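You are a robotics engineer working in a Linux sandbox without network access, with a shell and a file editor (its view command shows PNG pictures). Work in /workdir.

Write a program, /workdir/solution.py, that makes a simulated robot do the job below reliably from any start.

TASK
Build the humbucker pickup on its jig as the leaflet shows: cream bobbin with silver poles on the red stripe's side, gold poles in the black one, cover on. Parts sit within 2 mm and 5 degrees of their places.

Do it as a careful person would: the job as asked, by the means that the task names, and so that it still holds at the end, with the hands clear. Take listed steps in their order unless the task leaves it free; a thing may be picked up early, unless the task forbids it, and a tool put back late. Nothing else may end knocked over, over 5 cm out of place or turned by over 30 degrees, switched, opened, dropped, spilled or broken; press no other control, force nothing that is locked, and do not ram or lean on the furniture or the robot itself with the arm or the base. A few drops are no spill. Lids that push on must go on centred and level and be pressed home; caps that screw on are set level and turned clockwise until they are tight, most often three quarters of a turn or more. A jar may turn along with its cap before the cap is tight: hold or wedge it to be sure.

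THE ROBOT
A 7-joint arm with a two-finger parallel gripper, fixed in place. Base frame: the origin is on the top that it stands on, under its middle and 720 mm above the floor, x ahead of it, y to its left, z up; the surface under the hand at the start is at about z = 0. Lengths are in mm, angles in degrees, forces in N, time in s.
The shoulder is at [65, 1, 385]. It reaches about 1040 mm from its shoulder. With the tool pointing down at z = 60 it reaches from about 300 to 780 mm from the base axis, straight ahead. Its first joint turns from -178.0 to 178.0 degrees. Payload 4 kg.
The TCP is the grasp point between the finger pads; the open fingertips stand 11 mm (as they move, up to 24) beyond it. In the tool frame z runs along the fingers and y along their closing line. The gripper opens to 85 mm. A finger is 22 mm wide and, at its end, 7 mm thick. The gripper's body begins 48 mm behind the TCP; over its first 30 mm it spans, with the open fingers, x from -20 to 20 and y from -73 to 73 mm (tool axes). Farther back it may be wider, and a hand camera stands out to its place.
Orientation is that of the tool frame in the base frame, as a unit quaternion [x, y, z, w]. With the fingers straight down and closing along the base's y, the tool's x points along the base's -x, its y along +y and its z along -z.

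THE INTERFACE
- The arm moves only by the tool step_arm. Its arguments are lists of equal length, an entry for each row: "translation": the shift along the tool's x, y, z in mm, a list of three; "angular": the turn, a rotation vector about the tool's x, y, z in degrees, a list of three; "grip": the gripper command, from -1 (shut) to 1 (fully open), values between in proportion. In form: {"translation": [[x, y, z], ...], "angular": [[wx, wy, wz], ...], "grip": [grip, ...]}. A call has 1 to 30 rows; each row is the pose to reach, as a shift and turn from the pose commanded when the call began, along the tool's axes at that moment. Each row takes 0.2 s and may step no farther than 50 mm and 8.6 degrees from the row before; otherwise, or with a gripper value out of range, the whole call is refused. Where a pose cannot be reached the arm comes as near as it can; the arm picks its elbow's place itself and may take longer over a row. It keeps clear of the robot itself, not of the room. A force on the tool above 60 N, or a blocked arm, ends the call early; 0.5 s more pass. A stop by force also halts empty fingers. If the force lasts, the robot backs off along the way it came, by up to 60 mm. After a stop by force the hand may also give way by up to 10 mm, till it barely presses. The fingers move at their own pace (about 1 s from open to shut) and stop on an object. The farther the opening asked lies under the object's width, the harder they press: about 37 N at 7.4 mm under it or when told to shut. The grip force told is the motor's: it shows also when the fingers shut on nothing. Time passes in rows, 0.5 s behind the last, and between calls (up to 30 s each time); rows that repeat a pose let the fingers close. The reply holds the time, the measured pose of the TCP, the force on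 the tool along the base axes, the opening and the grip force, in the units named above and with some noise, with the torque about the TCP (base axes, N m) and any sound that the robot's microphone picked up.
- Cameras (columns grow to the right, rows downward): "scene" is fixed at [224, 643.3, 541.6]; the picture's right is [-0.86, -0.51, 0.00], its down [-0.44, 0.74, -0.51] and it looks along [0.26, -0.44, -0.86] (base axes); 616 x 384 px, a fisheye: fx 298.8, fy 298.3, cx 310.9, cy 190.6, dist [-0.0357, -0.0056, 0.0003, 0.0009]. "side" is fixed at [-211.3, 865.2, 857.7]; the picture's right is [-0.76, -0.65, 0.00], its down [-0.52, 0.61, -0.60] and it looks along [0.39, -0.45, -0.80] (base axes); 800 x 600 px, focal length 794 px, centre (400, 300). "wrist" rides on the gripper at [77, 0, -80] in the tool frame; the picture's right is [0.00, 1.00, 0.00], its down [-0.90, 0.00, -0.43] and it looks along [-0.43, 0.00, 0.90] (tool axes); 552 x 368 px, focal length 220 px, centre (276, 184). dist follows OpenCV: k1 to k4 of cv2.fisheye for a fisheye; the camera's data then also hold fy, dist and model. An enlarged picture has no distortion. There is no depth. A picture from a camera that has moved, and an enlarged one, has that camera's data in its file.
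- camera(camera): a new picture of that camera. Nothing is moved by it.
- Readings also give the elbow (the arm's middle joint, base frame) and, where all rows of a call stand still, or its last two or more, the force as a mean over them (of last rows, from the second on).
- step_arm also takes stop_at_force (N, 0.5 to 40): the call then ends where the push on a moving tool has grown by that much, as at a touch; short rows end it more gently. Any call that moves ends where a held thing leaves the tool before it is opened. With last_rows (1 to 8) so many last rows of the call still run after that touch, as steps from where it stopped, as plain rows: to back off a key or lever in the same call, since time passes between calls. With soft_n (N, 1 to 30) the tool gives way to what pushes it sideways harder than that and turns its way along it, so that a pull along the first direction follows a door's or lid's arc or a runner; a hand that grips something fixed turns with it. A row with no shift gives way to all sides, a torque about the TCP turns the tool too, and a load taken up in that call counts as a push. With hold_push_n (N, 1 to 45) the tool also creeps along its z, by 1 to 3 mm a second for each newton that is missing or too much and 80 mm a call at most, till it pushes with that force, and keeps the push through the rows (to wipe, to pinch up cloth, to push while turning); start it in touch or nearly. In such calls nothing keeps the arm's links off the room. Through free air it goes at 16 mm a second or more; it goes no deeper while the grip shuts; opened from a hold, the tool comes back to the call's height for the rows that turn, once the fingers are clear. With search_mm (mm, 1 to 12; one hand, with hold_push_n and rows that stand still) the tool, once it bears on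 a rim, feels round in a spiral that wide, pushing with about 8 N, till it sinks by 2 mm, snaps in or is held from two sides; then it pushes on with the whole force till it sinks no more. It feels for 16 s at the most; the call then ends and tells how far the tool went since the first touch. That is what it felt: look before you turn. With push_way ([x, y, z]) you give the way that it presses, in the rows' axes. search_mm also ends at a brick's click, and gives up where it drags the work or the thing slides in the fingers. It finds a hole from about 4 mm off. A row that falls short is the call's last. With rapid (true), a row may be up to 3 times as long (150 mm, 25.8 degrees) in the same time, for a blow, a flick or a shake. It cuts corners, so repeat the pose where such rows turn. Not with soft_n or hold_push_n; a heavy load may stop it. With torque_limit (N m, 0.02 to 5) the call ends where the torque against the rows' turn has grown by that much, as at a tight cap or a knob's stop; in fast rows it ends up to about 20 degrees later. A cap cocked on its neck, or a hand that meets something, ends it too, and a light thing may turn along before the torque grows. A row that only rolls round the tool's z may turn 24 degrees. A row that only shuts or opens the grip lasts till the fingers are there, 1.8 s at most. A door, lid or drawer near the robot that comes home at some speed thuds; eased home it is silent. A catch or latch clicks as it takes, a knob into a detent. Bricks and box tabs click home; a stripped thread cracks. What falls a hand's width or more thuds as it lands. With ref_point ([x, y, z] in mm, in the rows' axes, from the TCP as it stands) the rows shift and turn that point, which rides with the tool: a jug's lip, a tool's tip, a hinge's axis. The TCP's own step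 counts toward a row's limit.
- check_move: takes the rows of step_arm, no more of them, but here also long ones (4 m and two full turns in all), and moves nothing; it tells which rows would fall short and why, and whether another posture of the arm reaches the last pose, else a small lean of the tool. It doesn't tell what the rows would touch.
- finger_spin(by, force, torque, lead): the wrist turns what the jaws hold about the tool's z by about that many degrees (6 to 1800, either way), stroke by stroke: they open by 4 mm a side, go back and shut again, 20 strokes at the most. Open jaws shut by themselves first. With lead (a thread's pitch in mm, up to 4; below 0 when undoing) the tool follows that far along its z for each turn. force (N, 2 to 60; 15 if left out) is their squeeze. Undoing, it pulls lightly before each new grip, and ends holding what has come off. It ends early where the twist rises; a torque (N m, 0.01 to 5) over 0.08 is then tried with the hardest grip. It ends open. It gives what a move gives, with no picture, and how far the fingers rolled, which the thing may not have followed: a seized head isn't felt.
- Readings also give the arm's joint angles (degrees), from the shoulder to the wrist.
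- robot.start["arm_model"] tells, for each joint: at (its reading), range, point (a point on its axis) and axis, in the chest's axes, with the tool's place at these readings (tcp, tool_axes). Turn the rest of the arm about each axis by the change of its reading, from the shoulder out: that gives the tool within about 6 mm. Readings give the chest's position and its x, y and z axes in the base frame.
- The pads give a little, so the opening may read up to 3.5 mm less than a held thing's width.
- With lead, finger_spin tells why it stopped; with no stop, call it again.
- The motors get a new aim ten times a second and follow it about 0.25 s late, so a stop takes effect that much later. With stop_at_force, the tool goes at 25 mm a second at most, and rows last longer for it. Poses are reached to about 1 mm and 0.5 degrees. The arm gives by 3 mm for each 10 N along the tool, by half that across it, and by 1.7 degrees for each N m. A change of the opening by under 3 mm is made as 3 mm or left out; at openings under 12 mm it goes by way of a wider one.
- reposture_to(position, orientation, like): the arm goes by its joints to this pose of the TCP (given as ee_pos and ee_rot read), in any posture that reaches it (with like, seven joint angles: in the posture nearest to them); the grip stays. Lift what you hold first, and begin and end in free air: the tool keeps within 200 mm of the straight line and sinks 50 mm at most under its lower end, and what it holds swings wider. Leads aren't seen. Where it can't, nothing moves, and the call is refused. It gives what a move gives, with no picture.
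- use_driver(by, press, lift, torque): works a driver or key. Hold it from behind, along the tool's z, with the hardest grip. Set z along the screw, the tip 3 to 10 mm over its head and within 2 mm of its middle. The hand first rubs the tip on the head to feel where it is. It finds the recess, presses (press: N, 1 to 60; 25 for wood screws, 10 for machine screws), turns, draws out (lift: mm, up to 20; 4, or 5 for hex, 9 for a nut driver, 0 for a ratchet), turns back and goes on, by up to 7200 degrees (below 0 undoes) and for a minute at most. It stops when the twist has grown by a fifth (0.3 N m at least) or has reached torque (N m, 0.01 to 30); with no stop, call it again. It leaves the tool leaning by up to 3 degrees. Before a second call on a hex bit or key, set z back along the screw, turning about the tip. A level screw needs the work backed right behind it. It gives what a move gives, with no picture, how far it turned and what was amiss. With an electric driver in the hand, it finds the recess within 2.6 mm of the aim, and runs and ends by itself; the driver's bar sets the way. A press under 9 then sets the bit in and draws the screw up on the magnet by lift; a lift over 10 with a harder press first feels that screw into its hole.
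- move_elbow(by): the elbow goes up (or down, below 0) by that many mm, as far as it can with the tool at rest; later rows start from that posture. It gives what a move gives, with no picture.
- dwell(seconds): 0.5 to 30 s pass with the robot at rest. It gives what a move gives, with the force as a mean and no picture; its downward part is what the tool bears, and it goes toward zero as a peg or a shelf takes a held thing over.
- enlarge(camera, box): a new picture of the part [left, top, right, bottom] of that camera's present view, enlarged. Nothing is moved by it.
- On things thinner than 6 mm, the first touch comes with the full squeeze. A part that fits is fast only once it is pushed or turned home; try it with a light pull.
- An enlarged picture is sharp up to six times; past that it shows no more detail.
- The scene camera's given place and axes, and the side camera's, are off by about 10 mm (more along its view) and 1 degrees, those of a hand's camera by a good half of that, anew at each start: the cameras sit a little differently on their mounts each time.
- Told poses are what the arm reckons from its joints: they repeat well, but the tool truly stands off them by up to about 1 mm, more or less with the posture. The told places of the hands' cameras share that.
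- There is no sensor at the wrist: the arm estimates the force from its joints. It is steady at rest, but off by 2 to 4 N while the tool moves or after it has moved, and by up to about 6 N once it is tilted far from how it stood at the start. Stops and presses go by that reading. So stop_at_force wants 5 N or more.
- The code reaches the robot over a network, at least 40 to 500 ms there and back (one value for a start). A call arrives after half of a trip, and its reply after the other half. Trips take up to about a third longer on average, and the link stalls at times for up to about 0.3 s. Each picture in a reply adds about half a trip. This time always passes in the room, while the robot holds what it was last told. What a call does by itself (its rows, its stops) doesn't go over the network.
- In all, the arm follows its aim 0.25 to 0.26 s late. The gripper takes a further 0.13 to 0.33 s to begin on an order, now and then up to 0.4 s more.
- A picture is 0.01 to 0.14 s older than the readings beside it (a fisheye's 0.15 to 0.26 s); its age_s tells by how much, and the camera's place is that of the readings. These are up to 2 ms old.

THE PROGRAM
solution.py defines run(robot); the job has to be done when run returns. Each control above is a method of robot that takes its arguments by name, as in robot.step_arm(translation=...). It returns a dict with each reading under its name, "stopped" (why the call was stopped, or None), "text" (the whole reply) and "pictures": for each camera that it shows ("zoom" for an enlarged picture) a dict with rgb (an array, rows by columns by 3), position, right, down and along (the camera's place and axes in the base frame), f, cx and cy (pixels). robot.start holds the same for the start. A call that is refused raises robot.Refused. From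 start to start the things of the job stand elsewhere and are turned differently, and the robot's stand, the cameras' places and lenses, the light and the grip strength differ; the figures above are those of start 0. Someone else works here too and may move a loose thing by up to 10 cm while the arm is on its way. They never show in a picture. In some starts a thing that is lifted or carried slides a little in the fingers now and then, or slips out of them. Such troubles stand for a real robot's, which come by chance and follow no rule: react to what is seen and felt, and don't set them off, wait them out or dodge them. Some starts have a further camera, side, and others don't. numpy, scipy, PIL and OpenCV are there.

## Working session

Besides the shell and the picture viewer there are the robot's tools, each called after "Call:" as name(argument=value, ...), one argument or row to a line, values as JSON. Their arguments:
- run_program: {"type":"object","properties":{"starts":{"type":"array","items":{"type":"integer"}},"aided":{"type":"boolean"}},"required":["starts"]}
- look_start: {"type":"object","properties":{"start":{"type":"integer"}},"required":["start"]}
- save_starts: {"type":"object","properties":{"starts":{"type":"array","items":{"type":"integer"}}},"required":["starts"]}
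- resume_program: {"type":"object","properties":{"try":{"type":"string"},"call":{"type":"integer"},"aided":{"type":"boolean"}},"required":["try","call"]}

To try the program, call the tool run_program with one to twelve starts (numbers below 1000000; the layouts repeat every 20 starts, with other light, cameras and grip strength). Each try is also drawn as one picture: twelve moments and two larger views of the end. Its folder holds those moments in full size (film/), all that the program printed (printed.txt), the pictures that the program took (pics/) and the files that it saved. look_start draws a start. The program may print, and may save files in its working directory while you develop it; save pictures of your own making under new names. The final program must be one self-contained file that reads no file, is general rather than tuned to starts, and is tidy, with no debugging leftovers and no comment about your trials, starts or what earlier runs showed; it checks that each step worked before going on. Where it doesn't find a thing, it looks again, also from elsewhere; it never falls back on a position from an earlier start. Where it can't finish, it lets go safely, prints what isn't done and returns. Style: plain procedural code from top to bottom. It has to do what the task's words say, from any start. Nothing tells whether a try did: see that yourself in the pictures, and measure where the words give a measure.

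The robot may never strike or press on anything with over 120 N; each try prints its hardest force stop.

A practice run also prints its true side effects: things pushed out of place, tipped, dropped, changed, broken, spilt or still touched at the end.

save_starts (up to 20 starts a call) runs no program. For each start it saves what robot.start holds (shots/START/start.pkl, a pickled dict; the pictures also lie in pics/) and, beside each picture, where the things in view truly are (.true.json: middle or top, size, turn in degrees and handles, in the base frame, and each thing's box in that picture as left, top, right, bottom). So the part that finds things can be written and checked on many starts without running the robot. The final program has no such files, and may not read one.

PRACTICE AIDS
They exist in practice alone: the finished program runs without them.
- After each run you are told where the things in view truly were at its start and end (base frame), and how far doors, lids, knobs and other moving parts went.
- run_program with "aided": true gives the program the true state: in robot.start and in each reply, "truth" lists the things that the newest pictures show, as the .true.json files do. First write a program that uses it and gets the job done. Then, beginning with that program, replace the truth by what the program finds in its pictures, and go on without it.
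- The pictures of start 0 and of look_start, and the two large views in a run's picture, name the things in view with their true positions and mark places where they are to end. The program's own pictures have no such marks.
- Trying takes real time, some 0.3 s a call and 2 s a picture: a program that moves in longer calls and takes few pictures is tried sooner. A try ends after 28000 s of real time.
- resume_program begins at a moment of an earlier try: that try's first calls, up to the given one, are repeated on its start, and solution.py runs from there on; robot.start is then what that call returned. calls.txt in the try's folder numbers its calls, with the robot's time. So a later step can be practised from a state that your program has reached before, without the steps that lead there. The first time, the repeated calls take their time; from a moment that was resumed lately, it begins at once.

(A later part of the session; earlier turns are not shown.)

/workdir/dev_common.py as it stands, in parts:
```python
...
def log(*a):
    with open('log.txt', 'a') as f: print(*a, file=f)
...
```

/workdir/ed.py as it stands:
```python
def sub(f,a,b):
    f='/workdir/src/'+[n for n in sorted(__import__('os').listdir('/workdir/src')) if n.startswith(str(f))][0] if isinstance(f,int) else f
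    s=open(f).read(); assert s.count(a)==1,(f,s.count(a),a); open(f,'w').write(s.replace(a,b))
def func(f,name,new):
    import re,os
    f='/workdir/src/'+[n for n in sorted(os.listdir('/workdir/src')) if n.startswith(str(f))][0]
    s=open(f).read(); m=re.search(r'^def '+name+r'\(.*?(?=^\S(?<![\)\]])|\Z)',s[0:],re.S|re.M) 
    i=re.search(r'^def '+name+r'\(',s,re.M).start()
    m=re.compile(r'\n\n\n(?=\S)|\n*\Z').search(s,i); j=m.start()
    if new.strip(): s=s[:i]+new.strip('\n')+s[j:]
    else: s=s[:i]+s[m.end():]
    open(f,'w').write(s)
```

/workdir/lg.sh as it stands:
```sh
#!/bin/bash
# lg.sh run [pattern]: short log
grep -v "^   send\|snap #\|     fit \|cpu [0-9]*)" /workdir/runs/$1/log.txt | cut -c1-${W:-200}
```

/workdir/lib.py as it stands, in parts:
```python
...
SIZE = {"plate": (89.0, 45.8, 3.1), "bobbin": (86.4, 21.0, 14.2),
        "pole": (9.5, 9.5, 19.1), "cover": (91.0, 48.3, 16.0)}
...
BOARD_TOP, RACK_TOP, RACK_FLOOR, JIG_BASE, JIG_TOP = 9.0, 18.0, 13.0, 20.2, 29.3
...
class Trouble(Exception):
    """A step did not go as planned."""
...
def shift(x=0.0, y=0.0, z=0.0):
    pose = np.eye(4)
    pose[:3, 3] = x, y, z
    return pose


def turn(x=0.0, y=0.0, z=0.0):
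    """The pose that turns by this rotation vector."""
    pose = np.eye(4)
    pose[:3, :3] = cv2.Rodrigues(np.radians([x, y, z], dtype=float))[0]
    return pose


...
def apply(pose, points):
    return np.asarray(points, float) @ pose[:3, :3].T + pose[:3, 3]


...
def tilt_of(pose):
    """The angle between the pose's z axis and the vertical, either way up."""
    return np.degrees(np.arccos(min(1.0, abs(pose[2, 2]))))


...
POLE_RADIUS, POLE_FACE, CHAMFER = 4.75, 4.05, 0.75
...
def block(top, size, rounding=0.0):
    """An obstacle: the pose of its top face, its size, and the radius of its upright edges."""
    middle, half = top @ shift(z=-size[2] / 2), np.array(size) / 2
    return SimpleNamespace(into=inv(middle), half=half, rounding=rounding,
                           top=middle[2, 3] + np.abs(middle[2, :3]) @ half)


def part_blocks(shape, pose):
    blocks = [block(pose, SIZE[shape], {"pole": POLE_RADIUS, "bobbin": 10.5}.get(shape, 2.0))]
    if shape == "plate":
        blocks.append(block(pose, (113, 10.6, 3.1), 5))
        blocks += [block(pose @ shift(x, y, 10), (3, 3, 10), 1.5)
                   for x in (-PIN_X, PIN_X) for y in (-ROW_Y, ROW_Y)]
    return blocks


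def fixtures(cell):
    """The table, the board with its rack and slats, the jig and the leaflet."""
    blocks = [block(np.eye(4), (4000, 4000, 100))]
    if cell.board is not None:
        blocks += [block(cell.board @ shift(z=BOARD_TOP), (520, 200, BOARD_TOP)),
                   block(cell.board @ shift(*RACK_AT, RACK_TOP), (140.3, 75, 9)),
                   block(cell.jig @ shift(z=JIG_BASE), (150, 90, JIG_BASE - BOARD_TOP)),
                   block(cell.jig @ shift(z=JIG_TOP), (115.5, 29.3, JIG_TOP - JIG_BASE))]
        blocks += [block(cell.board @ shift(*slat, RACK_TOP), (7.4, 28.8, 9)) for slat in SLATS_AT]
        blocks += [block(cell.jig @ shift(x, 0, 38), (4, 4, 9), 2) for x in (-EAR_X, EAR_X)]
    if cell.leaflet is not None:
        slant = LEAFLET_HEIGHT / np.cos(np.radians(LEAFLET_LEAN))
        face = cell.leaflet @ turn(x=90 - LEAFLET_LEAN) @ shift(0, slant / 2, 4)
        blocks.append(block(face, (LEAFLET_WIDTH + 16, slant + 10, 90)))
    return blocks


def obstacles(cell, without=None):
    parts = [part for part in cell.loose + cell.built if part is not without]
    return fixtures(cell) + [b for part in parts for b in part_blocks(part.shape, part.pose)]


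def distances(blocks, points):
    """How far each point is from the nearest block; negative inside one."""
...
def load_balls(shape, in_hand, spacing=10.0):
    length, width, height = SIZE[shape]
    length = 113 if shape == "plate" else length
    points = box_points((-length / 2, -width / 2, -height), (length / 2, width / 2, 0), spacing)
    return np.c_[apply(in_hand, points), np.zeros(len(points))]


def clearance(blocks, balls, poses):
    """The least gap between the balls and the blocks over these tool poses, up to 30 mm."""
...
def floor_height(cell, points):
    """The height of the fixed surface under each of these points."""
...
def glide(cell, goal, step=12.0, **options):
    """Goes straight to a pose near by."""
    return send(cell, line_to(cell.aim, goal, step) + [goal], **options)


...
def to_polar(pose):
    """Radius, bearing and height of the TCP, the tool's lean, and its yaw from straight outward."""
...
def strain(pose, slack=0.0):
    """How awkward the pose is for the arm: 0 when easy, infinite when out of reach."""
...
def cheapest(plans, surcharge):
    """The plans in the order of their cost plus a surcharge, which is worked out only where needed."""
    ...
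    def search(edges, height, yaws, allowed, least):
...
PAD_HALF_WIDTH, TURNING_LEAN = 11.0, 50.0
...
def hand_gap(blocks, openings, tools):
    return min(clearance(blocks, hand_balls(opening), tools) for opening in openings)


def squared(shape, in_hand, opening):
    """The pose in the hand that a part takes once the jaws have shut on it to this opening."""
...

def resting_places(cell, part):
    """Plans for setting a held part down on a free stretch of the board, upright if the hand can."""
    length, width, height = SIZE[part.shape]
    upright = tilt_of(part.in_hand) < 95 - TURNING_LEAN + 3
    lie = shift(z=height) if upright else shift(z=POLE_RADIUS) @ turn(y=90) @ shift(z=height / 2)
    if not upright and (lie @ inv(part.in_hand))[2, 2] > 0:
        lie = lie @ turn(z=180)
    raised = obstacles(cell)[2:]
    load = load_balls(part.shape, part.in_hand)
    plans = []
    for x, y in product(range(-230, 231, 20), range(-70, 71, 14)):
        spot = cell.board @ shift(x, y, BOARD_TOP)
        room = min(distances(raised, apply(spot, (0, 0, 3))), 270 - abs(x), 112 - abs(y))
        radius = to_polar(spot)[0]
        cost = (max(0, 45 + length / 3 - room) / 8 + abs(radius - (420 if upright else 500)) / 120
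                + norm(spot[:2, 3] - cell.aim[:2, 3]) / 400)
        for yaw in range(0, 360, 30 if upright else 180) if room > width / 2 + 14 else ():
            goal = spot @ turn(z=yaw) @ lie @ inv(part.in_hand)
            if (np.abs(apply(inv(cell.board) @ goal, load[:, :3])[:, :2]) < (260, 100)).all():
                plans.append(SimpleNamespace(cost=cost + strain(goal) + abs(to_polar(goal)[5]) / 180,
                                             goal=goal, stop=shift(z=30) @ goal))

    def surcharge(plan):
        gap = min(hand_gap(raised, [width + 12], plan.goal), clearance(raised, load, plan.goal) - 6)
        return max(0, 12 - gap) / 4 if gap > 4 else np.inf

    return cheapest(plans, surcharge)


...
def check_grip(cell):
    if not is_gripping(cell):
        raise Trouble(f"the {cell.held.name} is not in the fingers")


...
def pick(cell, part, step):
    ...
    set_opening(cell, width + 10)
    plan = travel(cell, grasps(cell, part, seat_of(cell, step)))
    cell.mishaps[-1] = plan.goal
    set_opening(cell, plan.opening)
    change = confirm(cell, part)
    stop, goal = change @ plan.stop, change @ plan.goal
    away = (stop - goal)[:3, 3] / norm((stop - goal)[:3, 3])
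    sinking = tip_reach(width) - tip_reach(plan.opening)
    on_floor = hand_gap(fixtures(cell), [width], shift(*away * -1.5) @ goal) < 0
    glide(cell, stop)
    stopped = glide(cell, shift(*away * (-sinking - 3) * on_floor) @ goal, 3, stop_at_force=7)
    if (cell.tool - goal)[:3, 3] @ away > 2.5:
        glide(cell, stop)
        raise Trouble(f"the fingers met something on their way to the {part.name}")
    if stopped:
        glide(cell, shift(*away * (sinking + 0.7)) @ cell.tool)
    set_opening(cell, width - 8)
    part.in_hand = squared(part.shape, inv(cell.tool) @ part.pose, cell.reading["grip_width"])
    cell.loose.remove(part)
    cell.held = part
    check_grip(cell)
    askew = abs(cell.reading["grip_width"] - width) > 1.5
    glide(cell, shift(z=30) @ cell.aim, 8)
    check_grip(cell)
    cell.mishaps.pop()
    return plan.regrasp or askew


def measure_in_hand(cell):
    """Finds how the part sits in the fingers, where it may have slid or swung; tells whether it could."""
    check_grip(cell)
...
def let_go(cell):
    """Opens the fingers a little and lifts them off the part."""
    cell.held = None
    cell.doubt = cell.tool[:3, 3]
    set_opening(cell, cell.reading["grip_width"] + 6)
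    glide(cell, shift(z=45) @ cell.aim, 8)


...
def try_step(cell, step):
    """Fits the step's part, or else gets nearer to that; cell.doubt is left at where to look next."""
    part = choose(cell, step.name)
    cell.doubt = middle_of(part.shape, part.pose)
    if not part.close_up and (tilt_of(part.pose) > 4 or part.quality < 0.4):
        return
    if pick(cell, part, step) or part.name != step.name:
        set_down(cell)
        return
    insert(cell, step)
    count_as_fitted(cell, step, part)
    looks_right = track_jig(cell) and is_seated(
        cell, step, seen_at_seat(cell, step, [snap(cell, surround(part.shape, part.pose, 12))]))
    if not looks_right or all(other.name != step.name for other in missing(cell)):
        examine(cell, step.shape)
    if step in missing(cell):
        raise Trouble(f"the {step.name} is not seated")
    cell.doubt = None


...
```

```bash
cd /workdir && sed -n '/> pick t139.2/,/> set_down t165.6/p' runs/019_start310/log.txt | cut -c1-260; sed -n '/> set_down t165.6/,+22p' runs/019_start310/log.txt | cut -c1-260; sed -n '/> set_down t188.3/,+22p' runs/019_start310/log.txt | cut -c1-260
```

```text
 > pick t139.2 baseplate baseplate
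   send n4 t146.4 [ 493.9 -138.8  135. ] yaw -90.1 tilt 0.0 err [-0.   0.5 -0.1] F[-2.3, 2.0, -1.6] w55.9 q[-4, 42, 22, 105, -24, 37, -51]  
   send n21 t154.6 [ 368.3 -141.7   82.8] yaw -4.7 tilt 20.0 err [-0.2  0.1  0.4] F[2.0, 2.6, -1.1] w55.9 q[13, 47, 27, 132, 16, 3, -15]  
    plan {'cost': 4.1, 'regrasp': False, 'span': 45.8, 'opening': 60.8} goal [ 367.3 -153.2   50.8] yaw -4.7 tilt 20.0
   send n4 t156.5 [ 368.3 -141.6   82.8] yaw -4.7 tilt 20.0 err [-0.2  0.   0.4] F[2.0, 2.7, -1.1] w60.9 q[13, 47, 27, 132, 16, 3, -15]  
  > confirm t156.5 baseplate
   snap #24 ['confirm'] f426
     fit plate #[24] q0.80 moved [ 0.28 -0.   -0.    0.   -0.04  0.09]
    confirmed baseplate q0.80 [ 391.1 -161.6   32.9] yaw -4.6 tilt 25.0 | off truth [ 0.  -2.3 -4.5] yaw 175.0 tilt 24
   send n2 t158.0 [ 368.5 -141.7   82.8] yaw -4.6 tilt 20.0 err [-0.4  0.1  0.4] F[2.0, 2.6, -1.1] w60.9 q[13, 47, 27, 132, 16, 3, -15]  
   send n15 t161.7 [ 367.4 -155.3   45.2] yaw -4.6 tilt 20.0 err [ 0.1 -0.8 -0.2] F[-1.7, 3.2, -0.2] w60.9 q[10, 54, 26, 131, 16, -3, -15] {'stop_at_force': 7} 
   send n4 t163.8 [ 367.4 -155.4   45.2] yaw -4.6 tilt 20.0 err [0.1 1.4 0.2] F[-1.0, 3.3, 2.8] w51.2 q[10, 53, 26, 131, 16, -3, -15]  
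   send n5 t165.6 [ 367.4 -155.2   75.2] yaw -4.6 tilt 19.9 err [-0.5  0.4  0. ] F[0.2, 3.0, -11.1] w50.0 q[10, 48, 26, 132, 17, 2, -14]  
 > set_down t165.6
 > set_down t165.6
  > measure_in_hand t165.6
   snap #25 ['measure_in_hand'] f324
     fit plate #[25] q0.12 moved [-0.43 -0.32  0.24  0.07 -0.85 -0.49]
     fit plate #[25] q0.10 moved [-0.21  0.68 -0.04 -0.05 -0.69  0.1 ]
     fit plate #[25] q0.18 moved [-0.01 -0.17 -0.18  0.15  1.08 -0.32]
     fit plate #[25] q0.13 moved [-1.26  0.41  0.41  0.12 -0.42  0.34]
     fit plate #[25] q0.01 moved [ 0.2   0.02 -0.14  0.03 -0.11 -0.05]
     fit plate #[25] q0.26 moved [-0.44 -0.24  0.67  0.11  0.2  -0.05]
     fit plate #[25] q0.33 moved [ 0.17  1.57 -0.37  0.33  0.66  0.61]
     fit plate #[25] q-0.01 moved [ 0.48  0.19 -0.36  0.01  0.31  0.06]
     fit plate #[25] q0.02 moved [-0.28  0.5   0.5   0.11 -0.63  0.4 ]
     fit plate #[25] q0.09 moved [ 1.37 -0.45 -0.13  0.04 -0.41 -0.32]
     fit plate #[25] q0.17 moved [ 1.12  0.42 -0.04  0.07 -0.52 -0.11]
     fit plate #[25] q0.75 moved [-0.16  1.59 -1.61 -0.49  1.31  0.02]
     fit plate #[25] q0.13 moved [ 1.25 -0.02 -0.6   0.06  0.7   0.05]
     fit plate #[25] q0.11 moved [-0.55  0.46  0.25  0.06 -0.66  0.41]
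     fit plate #[25] q0.16 moved [-0.06  1.39 -0.56  0.43  0.16  0.92]
     fit plate #[25] q0.07 moved [-0.38 -0.07  0.07  0.06  0.01 -0.16]
     fit plate #[25] q0.49 moved [-0.4   1.57 -1.02  0.35  1.49  0.62]
     fit plate #[25] q0.16 moved [ 1.2   0.11 -0.16  0.09  0.13  0.09]
    in hand True [ 27.84  -1.59  19.62  -0.49 -11.43  -0.07] baseplate q0.80 [ 394.7 -162.2   56.1] yaw -8.3 tilt 22.9 | off truth [-1.6 -1.7 -2.3] yaw 171.0 tilt 24
 ! set_down: no free way was found
 > set_down t188.3
  > measure_in_hand t188.3
   snap #32 ['measure_in_hand'] f314
     fit plate #[32] q0.19 moved [-0.54 -0.   -0.4   0.05  0.27 -0.04]
     fit plate #[32] q0.49 moved [ 1.62 -0.03  0.45  0.09 -0.02  0.07]
     fit plate #[32] q0.10 moved [-0.61  0.1  -0.08 -0.18 -0.34  0.11]
     fit plate #[32] q0.61 moved [-0.84 -0.34 -1.97 -0.22  2.1   0.05]
     fit plate #[32] q0.04 moved [-0.95 -0.01 -0.78  0.01  0.57 -0.13]
     fit plate #[32] q0.08 moved [-0.33  0.25 -1.23  0.09  0.75  0.1 ]
     fit plate #[32] q0.68 moved [ 1.2  -0.42  0.96 -0.   -0.97  0.33]
     fit plate #[32] q0.11 moved [-0.81  0.2  -0.09 -0.01 -0.25  0.04]
     fit plate #[32] q0.13 moved [ 0.37 -0.15  0.9   0.07 -0.62  0.24]
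     fit plate #[32] q0.16 moved [ 0.7   0.09 -0.18 -0.01  0.2   0.07]
     fit plate #[32] q0.16 moved [-0.51 -0.26 -0.31 -0.08  0.38 -0.06]
     fit plate #[32] q0.53 moved [-1.23 -0.04 -1.73 -0.14  1.09  0.11]
     fit plate #[32] q0.02 moved [-0.2   0.26 -0.15 -0.09  0.07  0.23]
     fit plate #[32] q0.09 moved [-0.25 -0.53 -1.2  -0.15  1.17 -0.57]
     fit plate #[32] q0.18 moved [ 1.49 -0.49  1.55 -0.12 -1.19 -0.1 ]
     fit plate #[32] q0.24 moved [ 0.36 -0.2   0.32 -0.03 -0.24  0.12]
     fit plate #[32] q0.14 moved [ 0.23 -0.36  0.34 -0.03 -0.01  0.03]
     fit plate #[32] q0.05 moved [-0.    0.25 -0.09  0.01 -0.03  0.28]
    in hand True [ 28.53  -1.18  27.97  -0.42 -20.47  -0.44] baseplate q0.80 [ 335.9 -183.3   97. ] yaw -86.1 tilt 20.4 | off truth [ 1.8  1.2 -6.4] yaw 95.0 tilt 19
 ! set_down: no free way was found
 > set_down t188.3
  > measure_in_hand t188.3
   snap #34 ['measure_in_hand'] f329
     fit plate #[34] q0.76 moved [-0.2  -0.16  0.09  0.07 -0.39  0.35]
    in hand True [ 28.37  -1.02  27.81  -0.28 -20.08  -0.77] baseplate q0.80 [ 335.7 -183.3   97.3] yaw -85.7 tilt 20.0 | off truth [ 1.7  1.2 -6.2] yaw 95.0 tilt 19
 ! set_down: no free way was found
! clear_up: no free way was found
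> clear_up t188.3 baseplate
   snap #35 ['clear_up'] f549
 > fit_jig t188.3
     fit assembly #[35] q0.83 moved [ 0.02 -0.04  0.    0.    0.    0.02]
     fit jig #[35] q0.87 moved [ 0.62  0.37  0.96  0.08 -0.17 -0.14]
    jig True [ 411.5 -196.7    0. ] yaw -176.6 tilt 0.0  | off truth [0.5 0.3 0. ] yaw -177.0 tilt 0
 > set_down t188.3
  > measure_in_hand t188.3
   snap #36 ['measure_in_hand'] f328
     fit plate #[36] q0.77 moved [ 0.07 -0.18  0.03  0.24 -0.04  0.43]
    in hand True [ 28.45  -0.85  27.8    0.03 -20.04  -1.16] baseplate q0.80 [ 335.5 -183.4   97.3] yaw -85.2 tilt 19.9 | off truth [ 1.5  1.1 -6.2] yaw 95.0 tilt 19
 ! set_down: no free way was found
! clear_up: no free way was found
> clear_up t188.3 baseplate
   snap #37 ['clear_up'] f549
 > fit_jig t188.3
 > set_down t188.3
  > measure_in_hand t188.3
   snap #38 ['measure_in_hand'] f328
     fit plate #[38] q0.79 moved [ 0.04 -0.06 -0.13  0.18  0.05  0.12]
    in hand True [ 28.44  -0.78  27.94   0.22 -20.1   -1.24] baseplate q0.80 [ 335.5 -183.4   97.2] yaw -85.1 tilt 20.0 | off truth [ 1.4  1.1 -6.3] yaw 95.0 tilt 19
 ! set_down: no free way was found
! clear_up: no free way was found
> clear_up t188.3 baseplate
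   snap #39 ['clear_up'] f549
 > fit_jig t188.3
     fit assembly #[39] q0.83 moved [-0.01 -0.02  0.    0.    0.   -0.01]
     fit jig #[39] q0.87 moved [ 0.6   0.42  1.11 -0.   -0.36 -0.03]
    jig True [ 411.4 -196.7    0. ] yaw -176.6 tilt 0.0  | off truth [0.4 0.3 0. ] yaw -177.0 tilt 0
 > set_down t188.3
  > measure_in_hand t188.3
   snap #40 ['measure_in_hand'] f328
     fit plate #[40] q0.78 moved [ 0.06 -0.08 -0.05  0.14  0.06 -0.04]
    in hand True [ 28.48  -0.7   28.01   0.35 -20.15  -1.18] baseplate q0.80 [ 335.4 -183.4   97.1] yaw -85.2 tilt 20.0 | off truth [ 1.4  1.1 -6.4] yaw 95.0 tilt 19
 ! set_down: no free way was found
! clear_up: no free way was found
> clear_up t188.3 baseplate
   snap #41 ['clear_up'] f549
 > fit_jig t188.3
 > set_down t188.3
  > measure_in_hand t188.3
   snap #42 ['measure_in_hand'] f328
     fit plate #[42] q0.80 moved [-0.1   0.06  0.05  0.16 -0.02  0.02]
    in hand True [ 28.41  -0.76  27.93   0.52 -20.14  -1.17] baseplate q0.80 [ 335.4 -183.4   97.2] yaw -85.1 tilt 20.0 | off truth [ 1.4  1.2 -6.3] yaw 95.0 tilt 19
 ! set_down: no free way was found
! clear_up: no free way was found
> clear_up t188.3 baseplate
   snap #43 ['clear_up'] f549
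 > fit_jig t188.3
     fit assembly #[43] q0.83 moved [-0.05 -0.01  0.    0.    0.   -0.  ]
     fit jig #[43] q0.89 moved [ 0.57  0.42  1.11 -0.04 -0.39 -0.02]
    jig True [ 411.5 -196.7    0. ] yaw -176.6 tilt 0.0  | off truth [0.5 0.3 0. ] yaw -177.0 tilt 0
 > set_down t188.3
  > measure_in_hand t188.3
   snap #44 ['measure_in_hand'] f328
     fit plate #[44] q0.80 moved [ 0.03 -0.02  0.01  0.11 -0.07 -0.05]
    in hand True [ 28.44  -0.73  27.93   0.62 -20.07  -1.1 ] baseplate q0.80 [ 335.4 -183.4   97.2] yaw -85.2 tilt 20.0 | off truth [ 1.4  1.1 -6.3] yaw 95.0 tilt 19
 ! set_down: no free way was found
! clear_up: no free way was found
> clear_up t188.3 baseplate
   snap #45 ['clear_up'] f549
 > fit_jig t188.3
 > set_down t188.3
  > measure_in_hand t188.3
   snap #46 ['measure_in_hand'] f328
     fit plate #[46] q0.79 moved [ 0.05 -0.04 -0.03  0.16  0.   -0.01]
    in hand True [ 28.47  -0.7   27.97   0.78 -20.07  -1.06] baseplate q0.80 [ 335.4 -183.4   97.1] yaw -85.2 tilt 20.0 | off truth [ 1.4  1.1 -6.3] yaw 95.0 tilt 19
 ! set_down: no free way was found
! clear_up: no free way was found
> clear_up t188.3 baseplate
   snap #47 ['clear_up'] f549
 > fit_jig t188.3
     fit assembly #[47] q0.84 moved [-0.04 -0.01  0.    0.    0.   -0.  ]
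     fit jig #[47] q0.87 moved [ 0.58  0.4   1.07 -0.01 -0.32 -0.08]
    jig True [ 411.5 -196.7    0. ] yaw -176.6 tilt 0.0  | off truth [0.5 0.3 0. ] yaw -177.0 tilt 0
 > set_down t188.3
  > measure_in_hand t188.3
   snap #48 ['measure_in_hand'] f328
     fit plate #[48] q0.81 moved [-0.03  0.04 -0.01  0.17  0.07 -0.03]
    in hand True [ 28.44  -0.73  27.97   0.95 -20.14  -1.  ] baseplate q0.80 [ 335.4 -183.4   97.1] yaw -85.2 tilt 20.1 | off truth [ 1.4  1.1 -6.3] yaw 95.0 tilt 19
 ! set_down: no free way was found
! clear_up: no free way was found
> clear_up t188.3 baseplate
   snap #49 ['clear_up'] f549
 > fit_jig t188.3
 > set_down t188.3
  > measure_in_hand t188.3
   snap #50 ['measure_in_hand'] f328
     fit plate #[50] q0.81 moved [-0.08 -0.    0.1   0.11 -0.24  0.01]
    in hand True [ 28.39  -0.73  27.85   1.06 -19.91  -1.  ] baseplate q0.80 [ 335.4 -183.4   97.3] yaw -85.2 tilt 19.8 | off truth [ 1.4  1.2 -6.2] yaw 95.0 tilt 19
 ! set_down: no free way was found
! clear_up: no free way was found
> clear_up t188.3 baseplate
   snap #51 ['clear_up'] f549
 > fit_jig t188.3
     fit assembly #[51] q0.83 moved [ 0.02 -0.01  0.    0.    0.   -0.  ]
     fit jig #[51] q0.86 moved [ 0.65  0.42  1.12  0.01 -0.32 -0.04]
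    jig True [ 411.4 -196.7    0. ] yaw -176.6 tilt 0.0  | off truth [0.4 0.3 0. ] yaw -177.0 tilt 0
 > set_down t188.3
  > measure_in_hand t188.3
   snap #52 ['measure_in_hand'] f328
     fit plate #[52] q0.82 moved [-0.01 -0.05  0.03  0.12 -0.05  0.  ]
    in hand True [ 28.4   -0.68  27.82   1.18 -19.86  -0.98] baseplate q0.80 [ 335.4 -183.4   97.3] yaw -85.2 tilt 19.8 | off truth [ 1.4  1.2 -6.2] yaw 95.0 tilt 19
 ! set_down: no free way was found
! clear_up: no free way was found
> clear_up t188.3 baseplate
   snap #53 ['clear_up'] f549
 > fit_jig t188.3
 > set_down t188.3
  > measure_in_hand t188.3
   snap #54 ['measure_in_hand'] f328
     fit plate #[54] q0.81 moved [-0.08  0.04  0.01  0.08 -0.18 -0.05]
    in hand True [ 28.33  -0.72  27.79   1.25 -19.68  -0.91] baseplate q0.80 [ 335.4 -183.3   97.3] yaw -85.3 tilt 19.6 | off truth [ 1.4  1.2 -6.1] yaw 95.0 tilt 19
 ! set_down: no free way was found
! clear_up: no free way was found
> clear_up t188.3 baseplate
   snap #55 ['clear_up'] f549
 > fit_jig t188.3
     fit assembly #[55] q0.83 moved [0.04 0.03 0.   0.   0.   0.02]
     fit jig #[55] q0.87 moved [ 0.64  0.42  1.13 -0.01 -0.33 -0.03]
    jig True [ 411.4 -196.8    0. ] yaw -176.6 tilt 0.0  | off truth [0.4 0.2 0. ] yaw -177.0 tilt 0
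 > set_down t188.3
  > measure_in_hand t188.3
   snap #56 ['measure_in_hand'] f328
     fit plate #[56] q0.81 moved [-0.04  0.03 -0.01  0.05 -0.1  -0.03]
    in hand True [ 28.28  -0.74  27.78   1.3  -19.57  -0.87] baseplate q0.80 [ 335.4 -183.2   97.3] yaw -85.3 tilt 19.5 | off truth [ 1.4  1.3 -6.1] yaw 95.0 tilt 19
 ! set_down: no free way was found
! clear_up: no free way was found
> clear_up t188.3 baseplate
   snap #57 ['clear_up'] f549
 > fit_jig t188.3
 > set_down t188.3
  > measure_in_hand t188.3
   snap #58 ['measure_in_hand'] f328
     fit plate #[58] q0.82 moved [-0.01 -0.04 -0.07  0.11  0.03 -0.  ]
    in hand True [ 28.25  -0.71  27.84   1.4  -19.61  -0.85] baseplate q0.80 [ 335.4 -183.2   97.3] yaw -85.3 tilt 19.5 | off truth [ 1.4  1.3 -6.2] yaw 95.0 tilt 19
 ! set_down: no free way was found
! clear_up: no free way was found
> clear_up t188.3 baseplate
   snap #59 ['clear_up'] f549
 > fit_jig t188.3
     fit assembly #[59] q0.83 moved [ 0.01 -0.02  0.    0.    0.    0.  ]
     fit jig #[59] q0.86 moved [ 0.64  0.42  1.12  0.01 -0.33 -0.03]
    jig True [ 411.4 -196.7    0. ] yaw -176.6 tilt 0.0  | off truth [0.4 0.3 0. ] yaw -177.0 tilt 0
 > set_down t188.3
  > measure_in_hand t188.3
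   snap #60 ['measure_in_hand'] f328
     fit plate #[60] q0.85 moved [-0.07 -0.02 -0.03  0.09 -0.08  0.01]
    in hand True [ 28.17  -0.69  27.85   1.49 -19.53  -0.84] baseplate q0.80 [ 335.4 -183.1   97.3] yaw -85.3 tilt 19.5 | off truth [ 1.4  1.4 -6.2] yaw 95.0 tilt 19
 ! set_down: no free way was found
! clear_up: no free way was found
> clear_up t188.3 baseplate
   snap #61 ['clear_up'] f549
 > fit_jig t188.3
 > set_down t188.3
  > measure_in_hand t188.3
   snap #62 ['measure_in_hand'] f328
     fit plate #[62] q0.84 moved [-0.15 -0.   -0.02  0.11 -0.14 -0.  ]
    in hand True [ 28.02  -0.68  27.82   1.61 -19.4   -0.82] baseplate q0.80 [ 335.4 -183.    97.3] yaw -85.3 tilt 19.3 | off truth [ 1.4  1.5 -6.2] yaw 95.0 tilt 19
 ! set_down: no free way was found
! clear_up: no free way was found
> clear_up t188.3 baseplate
   snap #63 ['clear_up'] f549
 > fit_jig t188.3
     fit assembly #[63] q0.83 moved [0.02 0.01 0.   0.   0.   0.  ]
     fit jig #[63] q0.87 moved [ 0.64  0.42  1.12  0.   -0.32 -0.02]
    jig True [ 411.5 -196.7    0. ] yaw -176.6 tilt 0.0  | off truth [0.5 0.3 0. ] yaw -177.0 tilt 0
 > set_down t188.3
  > measure_in_hand t188.3
   snap #64 ['measure_in_hand'] f329
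     fit plate #[64] q0.85 moved [-0.15  0.    0.01  0.12 -0.24  0.03]
    in hand True [ 27.89  -0.69  27.76   1.73 -19.16  -0.82] baseplate q0.80 [ 335.3 -182.8   97.3] yaw -85.3 tilt 19.1 | off truth [ 1.3  1.7 -6.1] yaw 95.0 tilt 19
 ! set_down: no free way was found
! clear_up: no free way was found
> clear_up t188.3 baseplate
   snap #65 ['clear_up'] f549
 > fit_jig t188.3
 > set_down t188.3
  > measure_in_hand t188.3
   snap #66 ['measure_in_hand'] f329
     fit plate #[66] q0.86 moved [-0.25  0.   -0.07  0.13 -0.27  0.03]
    in hand True [ 27.63  -0.68  27.75   1.86 -18.89  -0.83] baseplate q0.80 [ 335.3 -182.6   97.4] yaw -85.3 tilt 18.9 | off truth [ 1.3  1.9 -6.1] yaw 95.0 tilt 19
 ! set_down: no free way was found
! clear_up: no free way was found
> clear_up t188.3 baseplate
   snap #67 ['clear_up'] f549
 > fit_jig t188.3
     fit assembly #[67] q0.83 moved [-0.06 -0.    0.    0.    0.   -0.  ]
     fit jig #[67] q0.86 moved [ 0.62  0.42  1.14 -0.03 -0.34 -0.03]
    jig True [ 411.5 -196.7    0. ] yaw -176.6 tilt 0.0  | off truth [0.5 0.3 0. ] yaw -177.0 tilt 0
 > set_down t188.3
  > measure_in_hand t188.3
   snap #68 ['measure_in_hand'] f329
     fit plate #[68] q0.86 moved [-0.18 -0.   -0.19  0.08 -0.27  0.03]
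    in hand True [ 27.39  -0.68  27.87   1.95 -18.62  -0.84] baseplate q0.80 [ 335.3 -182.4   97.2] yaw -85.2 tilt 18.6 | off truth [ 1.3  2.1 -6.2] yaw 95.0 tilt 19
 ! set_down: no free way was found
! clear_up: no free way was found
> clear_up t188.3 baseplate
   snap #69 ['clear_up'] f549
 > fit_jig t188.3
 > set_down t188.3
  > measure_in_hand t188.3
   snap #70 ['measure_in_hand'] f330
     fit plate #[70] q0.86 moved [ 0.03  0.02 -0.05  0.04  0.08 -0.01]
    in hand True [ 27.41  -0.7   27.92   1.99 -18.69  -0.82] baseplate q0.80 [ 335.3 -182.4   97.2] yaw -85.3 tilt 18.7 | off truth [ 1.3  2.1 -6.3] yaw 95.0 tilt 19
 ! set_down: no free way was found
! clear_up: no free way was found
> clear_up t188.3 baseplate
   snap #71 ['clear_up'] f549
 > fit_jig t188.3
     fit assembly #[71] q0.83 moved [-0.01 -0.01  0.    0.    0.    0.  ]
     fit jig #[71] q0.86 moved [ 0.64  0.42  1.13 -0.01 -0.34 -0.01]
    jig True [ 411.5 -196.8    0. ] yaw -176.6 tilt 0.0  | off truth [0.5 0.2 0. ] yaw -177.0 tilt 0
 > set_down t188.3
  > measure_in_hand t188.3
   snap #72 ['measure_in_hand'] f330
     fit plate #[72] q0.86 moved [ 0.05 -0.02  0.04  0.08  0.05 -0.  ]
    in hand True [ 27.47  -0.68  27.91   2.07 -18.74  -0.81] baseplate q0.80 [ 335.3 -182.4   97.2] yaw -85.3 tilt 18.7 | off truth [ 1.3  2.1 -6.3] yaw 95.0 tilt 19
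 ! set_down: no free way was found
! clear_up: no free way was found
> clear_up t188.3 baseplate
   snap #73 ['clear_up'] f549
 > fit_jig t188.3
 > set_down t188.3
  > measure_in_hand t188.3
   snap #74 ['measure_in_hand'] f330
     fit plate #[74] q0.87 moved [ 0.01 -0.01 -0.09  0.04  0.07 -0.01]
    in hand True [ 27.45  -0.68  27.99   2.11 -18.81  -0.79] baseplate q0.80 [ 335.3 -182.4   97.1] yaw -85.3 tilt 18.8 | off truth [ 1.3  2.1 -6.4] yaw 95.0 tilt 19
 ! set_down: no free way was found
! clear_up: no free way was found
> clear_up t188.3 baseplate
   snap #75 ['clear_up'] f549
 > fit_jig t188.3
     fit assembly #[75] q0.84 moved [-0.03 -0.03  0.    0.    0.   -0.  ]
     fit jig #[75] q0.89 moved [ 0.57  0.41  1.1  -0.04 -0.38 -0.03]
    jig True [ 411.5 -196.7    0. ] yaw -176.6 tilt 0.0  | off truth [0.5 0.3 0. ] yaw -177.0 tilt 0
 > set_down t188.3
  > measure_in_hand t188.3
   snap #76 ['measure_in_hand'] f330
     fit plate #[76] q0.87 moved [-0.05 -0.02  0.07  0.04 -0.05  0.02]
    in hand True [ 27.43  -0.65  27.91   2.15 -18.76  -0.81] baseplate q0.80 [ 335.3 -182.4   97.2] yaw -85.2 tilt 18.8 | off truth [ 1.3  2.1 -6.3] yaw 95.0 tilt 19
 ! set_down: no free way was found
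! clear_up: no free way was found
> clear_up t188.3 baseplate
   snap #77 ['clear_up'] f549
 > fit_jig t188.3
 > set_down t188.3
  > measure_in_hand t188.3
   snap #78 ['measure_in_hand'] f330
     fit plate #[78] q0.86 moved [ 0.04  0.02  0.02  0.07 -0.11 -0.03]
    in hand True [ 27.47  -0.67  27.9    2.22 -18.65  -0.77] baseplate q0.80 [ 335.3 -182.4   97.2] yaw -85.3 tilt 18.7 | off truth [ 1.3  2.1 -6.3] yaw 95.0 tilt 19
 ! set_down: no free way was found
! clear_up: no free way was found
> clear_up t188.3 baseplate
   snap #79 ['clear_up'] f549
 > fit_jig t188.3
     fit assembly #[79] q0.83 moved [-0.  0.  0.  0.  0.  0.]
     fit jig #[79] q0.86 moved [ 0.66  0.43  1.14 -0.   -0.32 -0.04]
    jig True [ 411.4 -196.8    0. ] yaw -176.6 tilt 0.0  | off truth [0.4 0.2 0. ] yaw -177.0 tilt 0
 > set_down t188.3
  > measure_in_hand t188.3
   snap #80 ['measure_in_hand'] f330
     fit plate #[80] q0.88 moved [-0.03 -0.03 -0.01  0.08  0.06  0.02]
    in hand True [ 27.44  -0.64  27.9    2.3  -18.72  -0.78] baseplate q0.80 [ 335.3 -182.4   97.2] yaw -85.2 tilt 18.7 | off truth [ 1.3  2.1 -6.3] yaw 95.0 tilt 19
 ! set_down: no free way was found
! clear_up: no free way was found
> clear_up t188.3 baseplate
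   snap #81 ['clear_up'] f549
 > fit_jig t188.3
 > set_down t188.3
  > measure_in_hand t188.3
   snap #82 ['measure_in_hand'] f330
     fit plate #[82] q0.87 moved [ 0.04  0.01  0.01  0.06 -0.11 -0.07]
    in hand True [ 27.47  -0.65  27.9    2.35 -18.61  -0.7 ] baseplate q0.80 [ 335.3 -182.4   97.2] yaw -85.3 tilt 18.6 | off truth [ 1.3  2.1 -6.3] yaw 95.0 tilt 19
 ! set_down: no free way was found
! clear_up: no free way was found
> clear_up t188.3 baseplate
   snap #83 ['clear_up'] f549
 > fit_jig t188.3
     fit assembly #[83] q0.83 moved [0.01 0.01 0.   0.   0.   0.  ]
     fit jig #[83] q0.87 moved [ 0.64  0.43  1.14 -0.01 -0.33 -0.03]
    jig True [ 411.4 -196.8    0. ] yaw -176.6 tilt 0.0  | off truth [0.4 0.2 0. ] yaw -177.0 tilt 0
 > set_down t188.3
  > measure_in_hand t188.3
   snap #84 ['measure_in_hand'] f330
     fit plate #[84] q0.87 moved [ 0.14 -0.01  0.15  0.14  0.17 -0.05]
    in hand True [ 27.65  -0.64  27.81   2.48 -18.78  -0.64] baseplate q0.80 [ 335.3 -182.6   97.3] yaw -85.4 tilt 18.8 | off truth [ 1.3  1.9 -6.2] yaw 95.0 tilt 19
 ! set_down: no free way was found
! clear_up: no free way was found
   send n27 t219.5 [ 332.1 -155.4   24. ] yaw -86.5 tilt 0.0 err [ 0.2  0.3 23.6] F[0.7, 1.2, -1.3] w37.2 q[-30, 47, 0, 132, -25, 1, -31] {'stop_at_force': 6} stopped in row 20: the held thing left the tool; the commanded pose is now the measured one
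> let_go t219.5
   send n4 t221.5 [ 332.3 -155.1   47.6] yaw -86.4 tilt 0.2 err [ 0.2 -0.3  0. ] F[0.6, 1.9, -2.2] w43.5 q[-30, 47, 0, 132, -25, 1, -31]  
```

```bash
cd /workdir && ls shots | tr '\n' ' '; ls shots/1/pics shots/13/pics shots/17/pics; cat mont.py; python3 mont.py pics/a.png 3 500 shots/1/pics/*scene.png shots/13/pics/*scene.png shots/17/pics/*scene.png shots/10/pics/*scene.png shots/4/pics/*scene.png shots/19/pics/*scene.png; ls pics | head
```

```text
0 1 10 103 11 12 123 13 14 143 15 16 17 18 19 2 3 4 40 43 45 47 49 5 51 56 58 6 60 63 65 67 69 7 71 76 78 8 83 9 shots/1/pics:
000_scene.json
000_scene.png
000_scene.true.json
000_side.json
000_side.png
000_side.true.json
000_wrist.json
000_wrist.png
000_wrist.true.json

shots/13/pics:
000_scene.json
000_scene.png
000_scene.true.json
000_side.json
000_side.png
000_side.true.json
000_wrist.json
000_wrist.png
000_wrist.true.json

shots/17/pics:
000_scene.json
000_scene.png
000_scene.true.json
000_side.json
000_side.png
000_side.true.json
000_wrist.json
000_wrist.png
000_wrist.true.json
import sys
from PIL import Image, ImageDraw
def mont(out,files,cols,w=None,label=True):
    ims=[Image.open(f).convert('RGB') for f in files]
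    if w: ims=[im.resize((w,int(im.height*w/im.width)),Image.LANCZOS) for im in ims]
    W=max(i.width for i in ims);H=max(i.height for i in ims)
    M=Image.new('RGB',(W*cols,H*((len(ims)+cols-1)//cols)))
    for i,im in enumerate(ims):
        if label: ImageDraw.Draw(im).text((2,2),files[i].split('/')[-1][:-4],fill=(0,255,0))
        M.paste(im,((i%cols)*W,(i//cols)*H))
    M.save(out)
if __name__=='__main__':
    mont(sys.argv[1],sys.argv[4:],int(sys.argv[2]),int(sys.argv[3]))
a.png
b.png
cal.png
fp.png
m_side0.png
m_side1.png
poles.png
sv5.png
```

```bash
cd /workdir && cat > t24.py <<'E'
import re,glob,numpy as np
# force z after the lift in pick
vals=[]
for f in sorted(glob.glob('runs/01[78]*/log.txt')):
    L=open(f).read().split('\n')
    for i,l in enumerate(L):
        if '> insert' in l or ('> set_down' in l and i>3 and 'send' in L[i-1]):
            s=[x for x in L[i-3:i] if x.startswith('   send')]
            if len(s)<2: continue
            F=[eval(re.search(r'F(\[.*?\])',x).group(1)) for x in s]
            t=float(re.search(r'tilt ([\d.]+)',s[-1]).group(1))
            vals.append((F[-2][2],F[-1][2],t))
v=np.array(vals); print(len(v)); 
for k in (0,1): print(np.percentile(v[:,k],[0,1,5,50,95,99,100]))
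print(v[v[:,1]<-4])
E
python3 t24.py
```

```text
319
[-2.2   -1.8   -1.11   0.5    3.6    5.392  6.8  ]
[-4.  -3.  -2.5 -1.   0.7  1.3  2.3]
[]
```

View /workdir/pics/a.png

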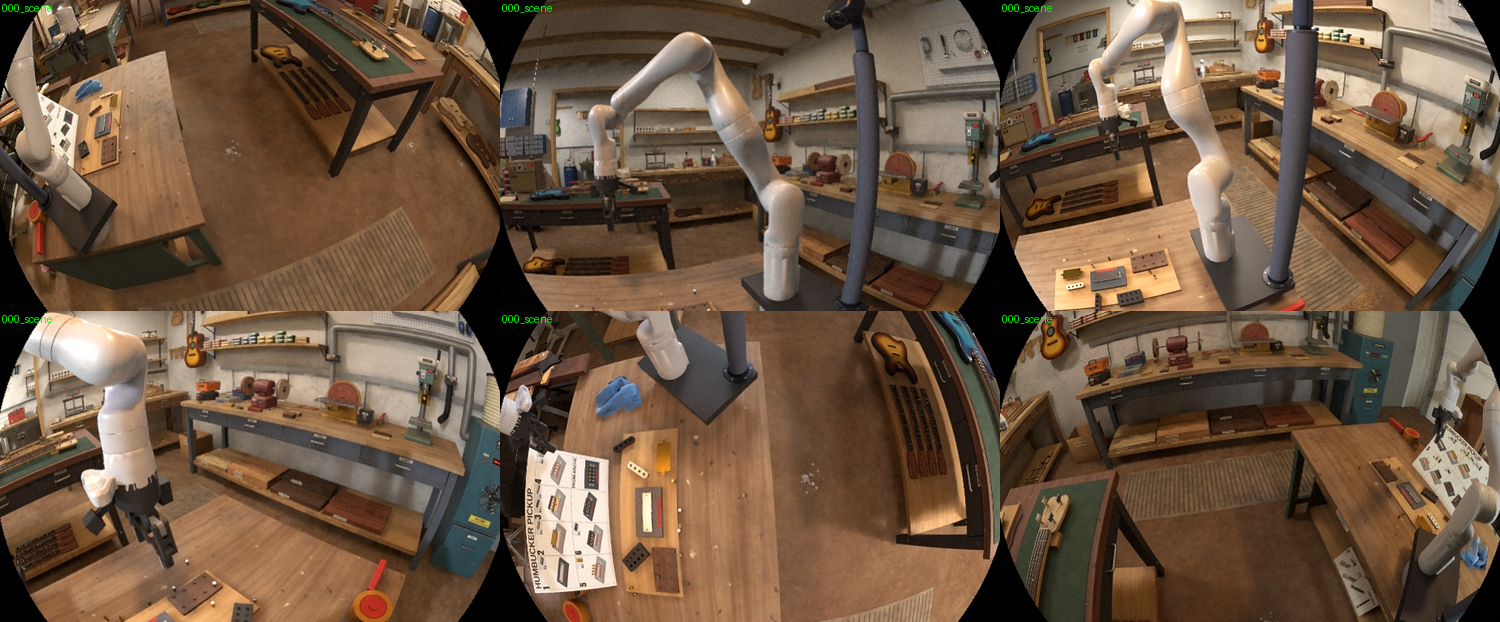

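```bash
cd /workdir && cat > e1.py <<'E'
from ed import sub, func
func(8,'resting_places','''
def resting_places(cell, part):
    """Plans for setting a held part down on the board or just before it, upright if the hand can."""
    length, width, height = SIZE[part.shape]
    upright = tilt_of(part.in_hand) < 95 - TURNING_LEAN + 3
    lie = shift(z=height) if upright else shift(z=POLE_RADIUS) @ turn(y=90) @ shift(z=height / 2)
    if not upright and (lie @ inv(part.in_hand))[2, 2] > 0:
        lie = lie @ turn(z=180)
    load, plans = load_balls(part.shape, part.in_hand), []
    for floor, ys in ((BOARD_TOP, range(-70, 71, 14)), (0, (-140, -160))):
        raised = [b for b in obstacles(cell) if b.top > floor + 1]
        for x, y in product(range(-230, 231, 20), ys):
            spot = cell.board @ shift(x, y, floor)
            room = min(distances(raised, apply(spot, (0, 0, 3))), 270 - abs(x), abs(abs(y) - 100) + 12)
            cost = (max(0, 45 + length / 3 - room) / 8 + abs(to_polar(spot)[0] - (420 if upright else 500)) / 120
                    + norm(spot[:2, 3] - cell.aim[:2, 3]) / 400 + (floor == 0) * 1.5)
            for yaw in range(0, 360, 30 if upright else 180) if room > width / 2 + 14 else ():
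                goal = spot @ turn(z=yaw) @ lie @ inv(part.in_hand)
                if (floor_height(cell, apply(goal, load[:, :3])) == floor).all():
                    plans.append(SimpleNamespace(cost=cost + strain(goal) + abs(to_polar(goal)[5]) / 180,
                                                 goal=goal, stop=shift(z=30) @ goal, raised=raised))

    def surcharge(plan):
        gap = min(hand_gap(plan.raised, [width + 12], plan.goal), clearance(plan.raised, load, plan.goal) - 6)
        return max(0, 12 - gap) / 4 if gap > 4 else np.inf

    return cheapest(plans, surcharge)
''')
sub(4,'block(pose @ shift(x, y, 10), (3, 3, 10), 1.5)','block(pose @ shift(x, y, 10), (4.4, 4.4, 10), 2.2)')
sub(4,'(4, 4, 9), 2)','(5, 5, 9), 2.5)')
sub(9,'''hand_gap(fixtures(cell), [width], shift(*away * -1.5) @ goal) < 0''','''hand_gap(fixtures(cell), [plan.opening], shift(*away * (-sinking - 1.5)) @ goal) < 0''')
sub(9,'''    part.in_hand = squared(part.shape, inv(cell.tool) @ part.pose, cell.reading["grip_width"])
    cell.loose.remove(part)
    cell.held = part
    check_grip(cell)
    askew = abs(cell.reading["grip_width"] - width) > 1.5
    glide(cell, shift(z=30) @ cell.aim, 8)
    check_grip(cell)
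''','''    part.in_hand = squared(part.shape, inv(cell.tool) @ part.pose, cell.reading["grip_width"])
    cell.loose.remove(part)
    cell.held, gripped_at = part, cell.aim
    check_grip(cell)
    askew = abs(cell.reading["grip_width"] - width) > 1.5
    for height in (7, 30):
        glide(cell, shift(z=height) @ gripped_at, 8)
        check_grip(cell)
        if cell.reading["force"][2] < -6:
            glide(cell, gripped_at, 3, stop_at_force=20)
            let_go(cell)
            raise Trouble(f"the {part.name} is caught on something")
''')
sub(9,'''    if not part.close_up and (tilt_of(part.pose) > 4 or part.quality < 0.4):
        return
''','''    if not part.close_up and (tilt_of(part.pose) > 4 or part.quality < 0.4):
        return
''')
E
python3 e1.py; W=200 ./lg.sh 019_start304 | grep -v "    loose" | awk '{k=$0; gsub(/t[0-9.]+/,"",k); if(c[k]++<3) print}' | tail -50 | cut -c1-170
```

```text
  > seen_at_seat t353.4 silver pole
    at seat None
  > seen_at_seat t353.4 silver pole
  > seen_at_seat t353.4 gold pole
  > seen_at_seat t353.4 gold pole
  > seen_at_seat t353.4 gold pole
> try_step t353.4 silver pole
> clear_up t353.4 silver pole
 > examine t353.4 pole
    plan {'cost': 0.0} goal [337.6 220.5 125. ] yaw -44.8 tilt 0.0
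    plan {'cost': 0.0} goal [445.4 329.  125. ] yaw -44.8 tilt 0.0
    jig True [424.4 242.1   0. ] yaw -134.9 tilt 0.0  | off truth [ 0.4  1.1 -0. ] yaw -135.0 tilt 0
 > examine t358.6 pole
    plan {'cost': 0.0} goal [445.5 329.  125. ] yaw -44.9 tilt 0.0
    plan {'cost': 0.0} goal [337.5 220.6 125. ] yaw -44.9 tilt 0.0
    jig True [424.2 242.1   0. ] yaw -134.8 tilt 0.0  | off truth [ 0.2  1.1 -0. ] yaw -135.0 tilt 0
    plan {'cost': 0.0} goal [337.4 220.6 125. ] yaw -44.8 tilt 0.0
    plan {'cost': 0.0} goal [445.3 329.  125. ] yaw -44.8 tilt 0.0
    jig True [424.3 242.1   0. ] yaw -134.9 tilt 0.0  | off truth [ 0.3  1.1 -0. ] yaw -135.0 tilt 0
    plan {'cost': 0.0} goal [445.3 329.1 125. ] yaw -44.9 tilt 0.0
    plan {'cost': 0.0} goal [337.4 220.6 125. ] yaw -44.9 tilt 0.0
    jig True [424.4 242.    0. ] yaw -134.8 tilt 0.0  | off truth [ 0.4  1.  -0. ] yaw -135.0 tilt 0
    plan {'cost': 0.0} goal [337.6 220.4 125. ] yaw -44.8 tilt 0.0
    plan {'cost': 0.0} goal [445.4 329.  125. ] yaw -44.8 tilt 0.0
    jig True [424.4 242.    0. ] yaw -134.7 tilt 0.0  | off truth [ 0.4  1.  -0. ] yaw -135.0 tilt 0
    plan {'cost': 0.0} goal [445.3 329.  125. ] yaw -44.7 tilt 0.0
    plan {'cost': 0.0} goal [337.6 220.3 125. ] yaw -44.7 tilt 0.0
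    jig True [424.2 242.2   0. ] yaw -134.8 tilt 0.0  | off truth [ 0.2  1.2 -0. ] yaw -135.0 tilt 0
    plan {'cost': 0.0} goal [337.4 220.6 125. ] yaw -44.8 tilt 0.0
    plan {'cost': 0.0} goal [445.2 329.1 125. ] yaw -44.8 tilt 0.0
    jig True [424.3 242.1   0. ] yaw -134.9 tilt 0.0  | off truth [ 0.3  1.1 -0. ] yaw -135.0 tilt 0
    plan {'cost': 0.0} goal [445.3 329.  125. ] yaw -44.9 tilt 0.0
    plan {'cost': 0.0} goal [337.4 220.6 125. ] yaw -44.9 tilt 0.0
    jig True [424.3 241.9   0. ] yaw -134.9 tilt 0.0  | off truth [ 0.3  0.9 -0. ] yaw -135.0 tilt 0
    plan {'cost': 0.0} goal [337.4 220.4 125. ] yaw -44.9 tilt 0.0
    plan {'cost': 0.0} goal [445.4 328.9 125. ] yaw -44.9 tilt 0.0
    jig True [424.2 241.8   0. ] yaw -134.9 tilt 0.0  | off truth [ 0.2  0.8 -0. ] yaw -135.0 tilt 0
    plan {'cost': 0.0} goal [445.3 328.8 125. ] yaw -44.9 tilt 0.0
    plan {'cost': 0.0} goal [337.4 220.4 125. ] yaw -44.9 tilt 0.0
    jig True [424.3 241.8   0. ] yaw -134.9 tilt 0.0  | off truth [ 0.3  0.8 -0. ] yaw -135.0 tilt 0
    plan {'cost': 0.0} goal [337.4 220.3 125. ] yaw -44.9 tilt 0.0
    plan {'cost': 0.0} goal [445.4 328.8 125. ] yaw -44.9 tilt 0.0
    jig True [424.4 241.9   0. ] yaw -134.9 tilt 0.0  | off truth [ 0.4  0.9 -0. ] yaw -135.0 tilt 0
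    plan {'cost': 0.0} goal [445.5 328.8 125. ] yaw -44.9 tilt 0.0
    plan {'cost': 0.0} goal [337.5 220.4 125. ] yaw -44.9 tilt 0.0
    jig True [424.5 241.8   0. ] yaw -134.8 tilt 0.0  | off truth [ 0.5  0.8 -0. ] yaw -135.0 tilt 0
    plan {'cost': 0.0} goal [337.6 220.2 125. ] yaw -44.8 tilt 0.0
    plan {'cost': 0.0} goal [445.4 328.8 125. ] yaw -44.8 tilt 0.0
    jig True [424.3 241.8   0. ] yaw -134.8 tilt 0.0  | off truth [ 0.3  0.8 -0. ] yaw -135.0 tilt 0
END t 420.6 cpu 72 built 3 shots 79
```

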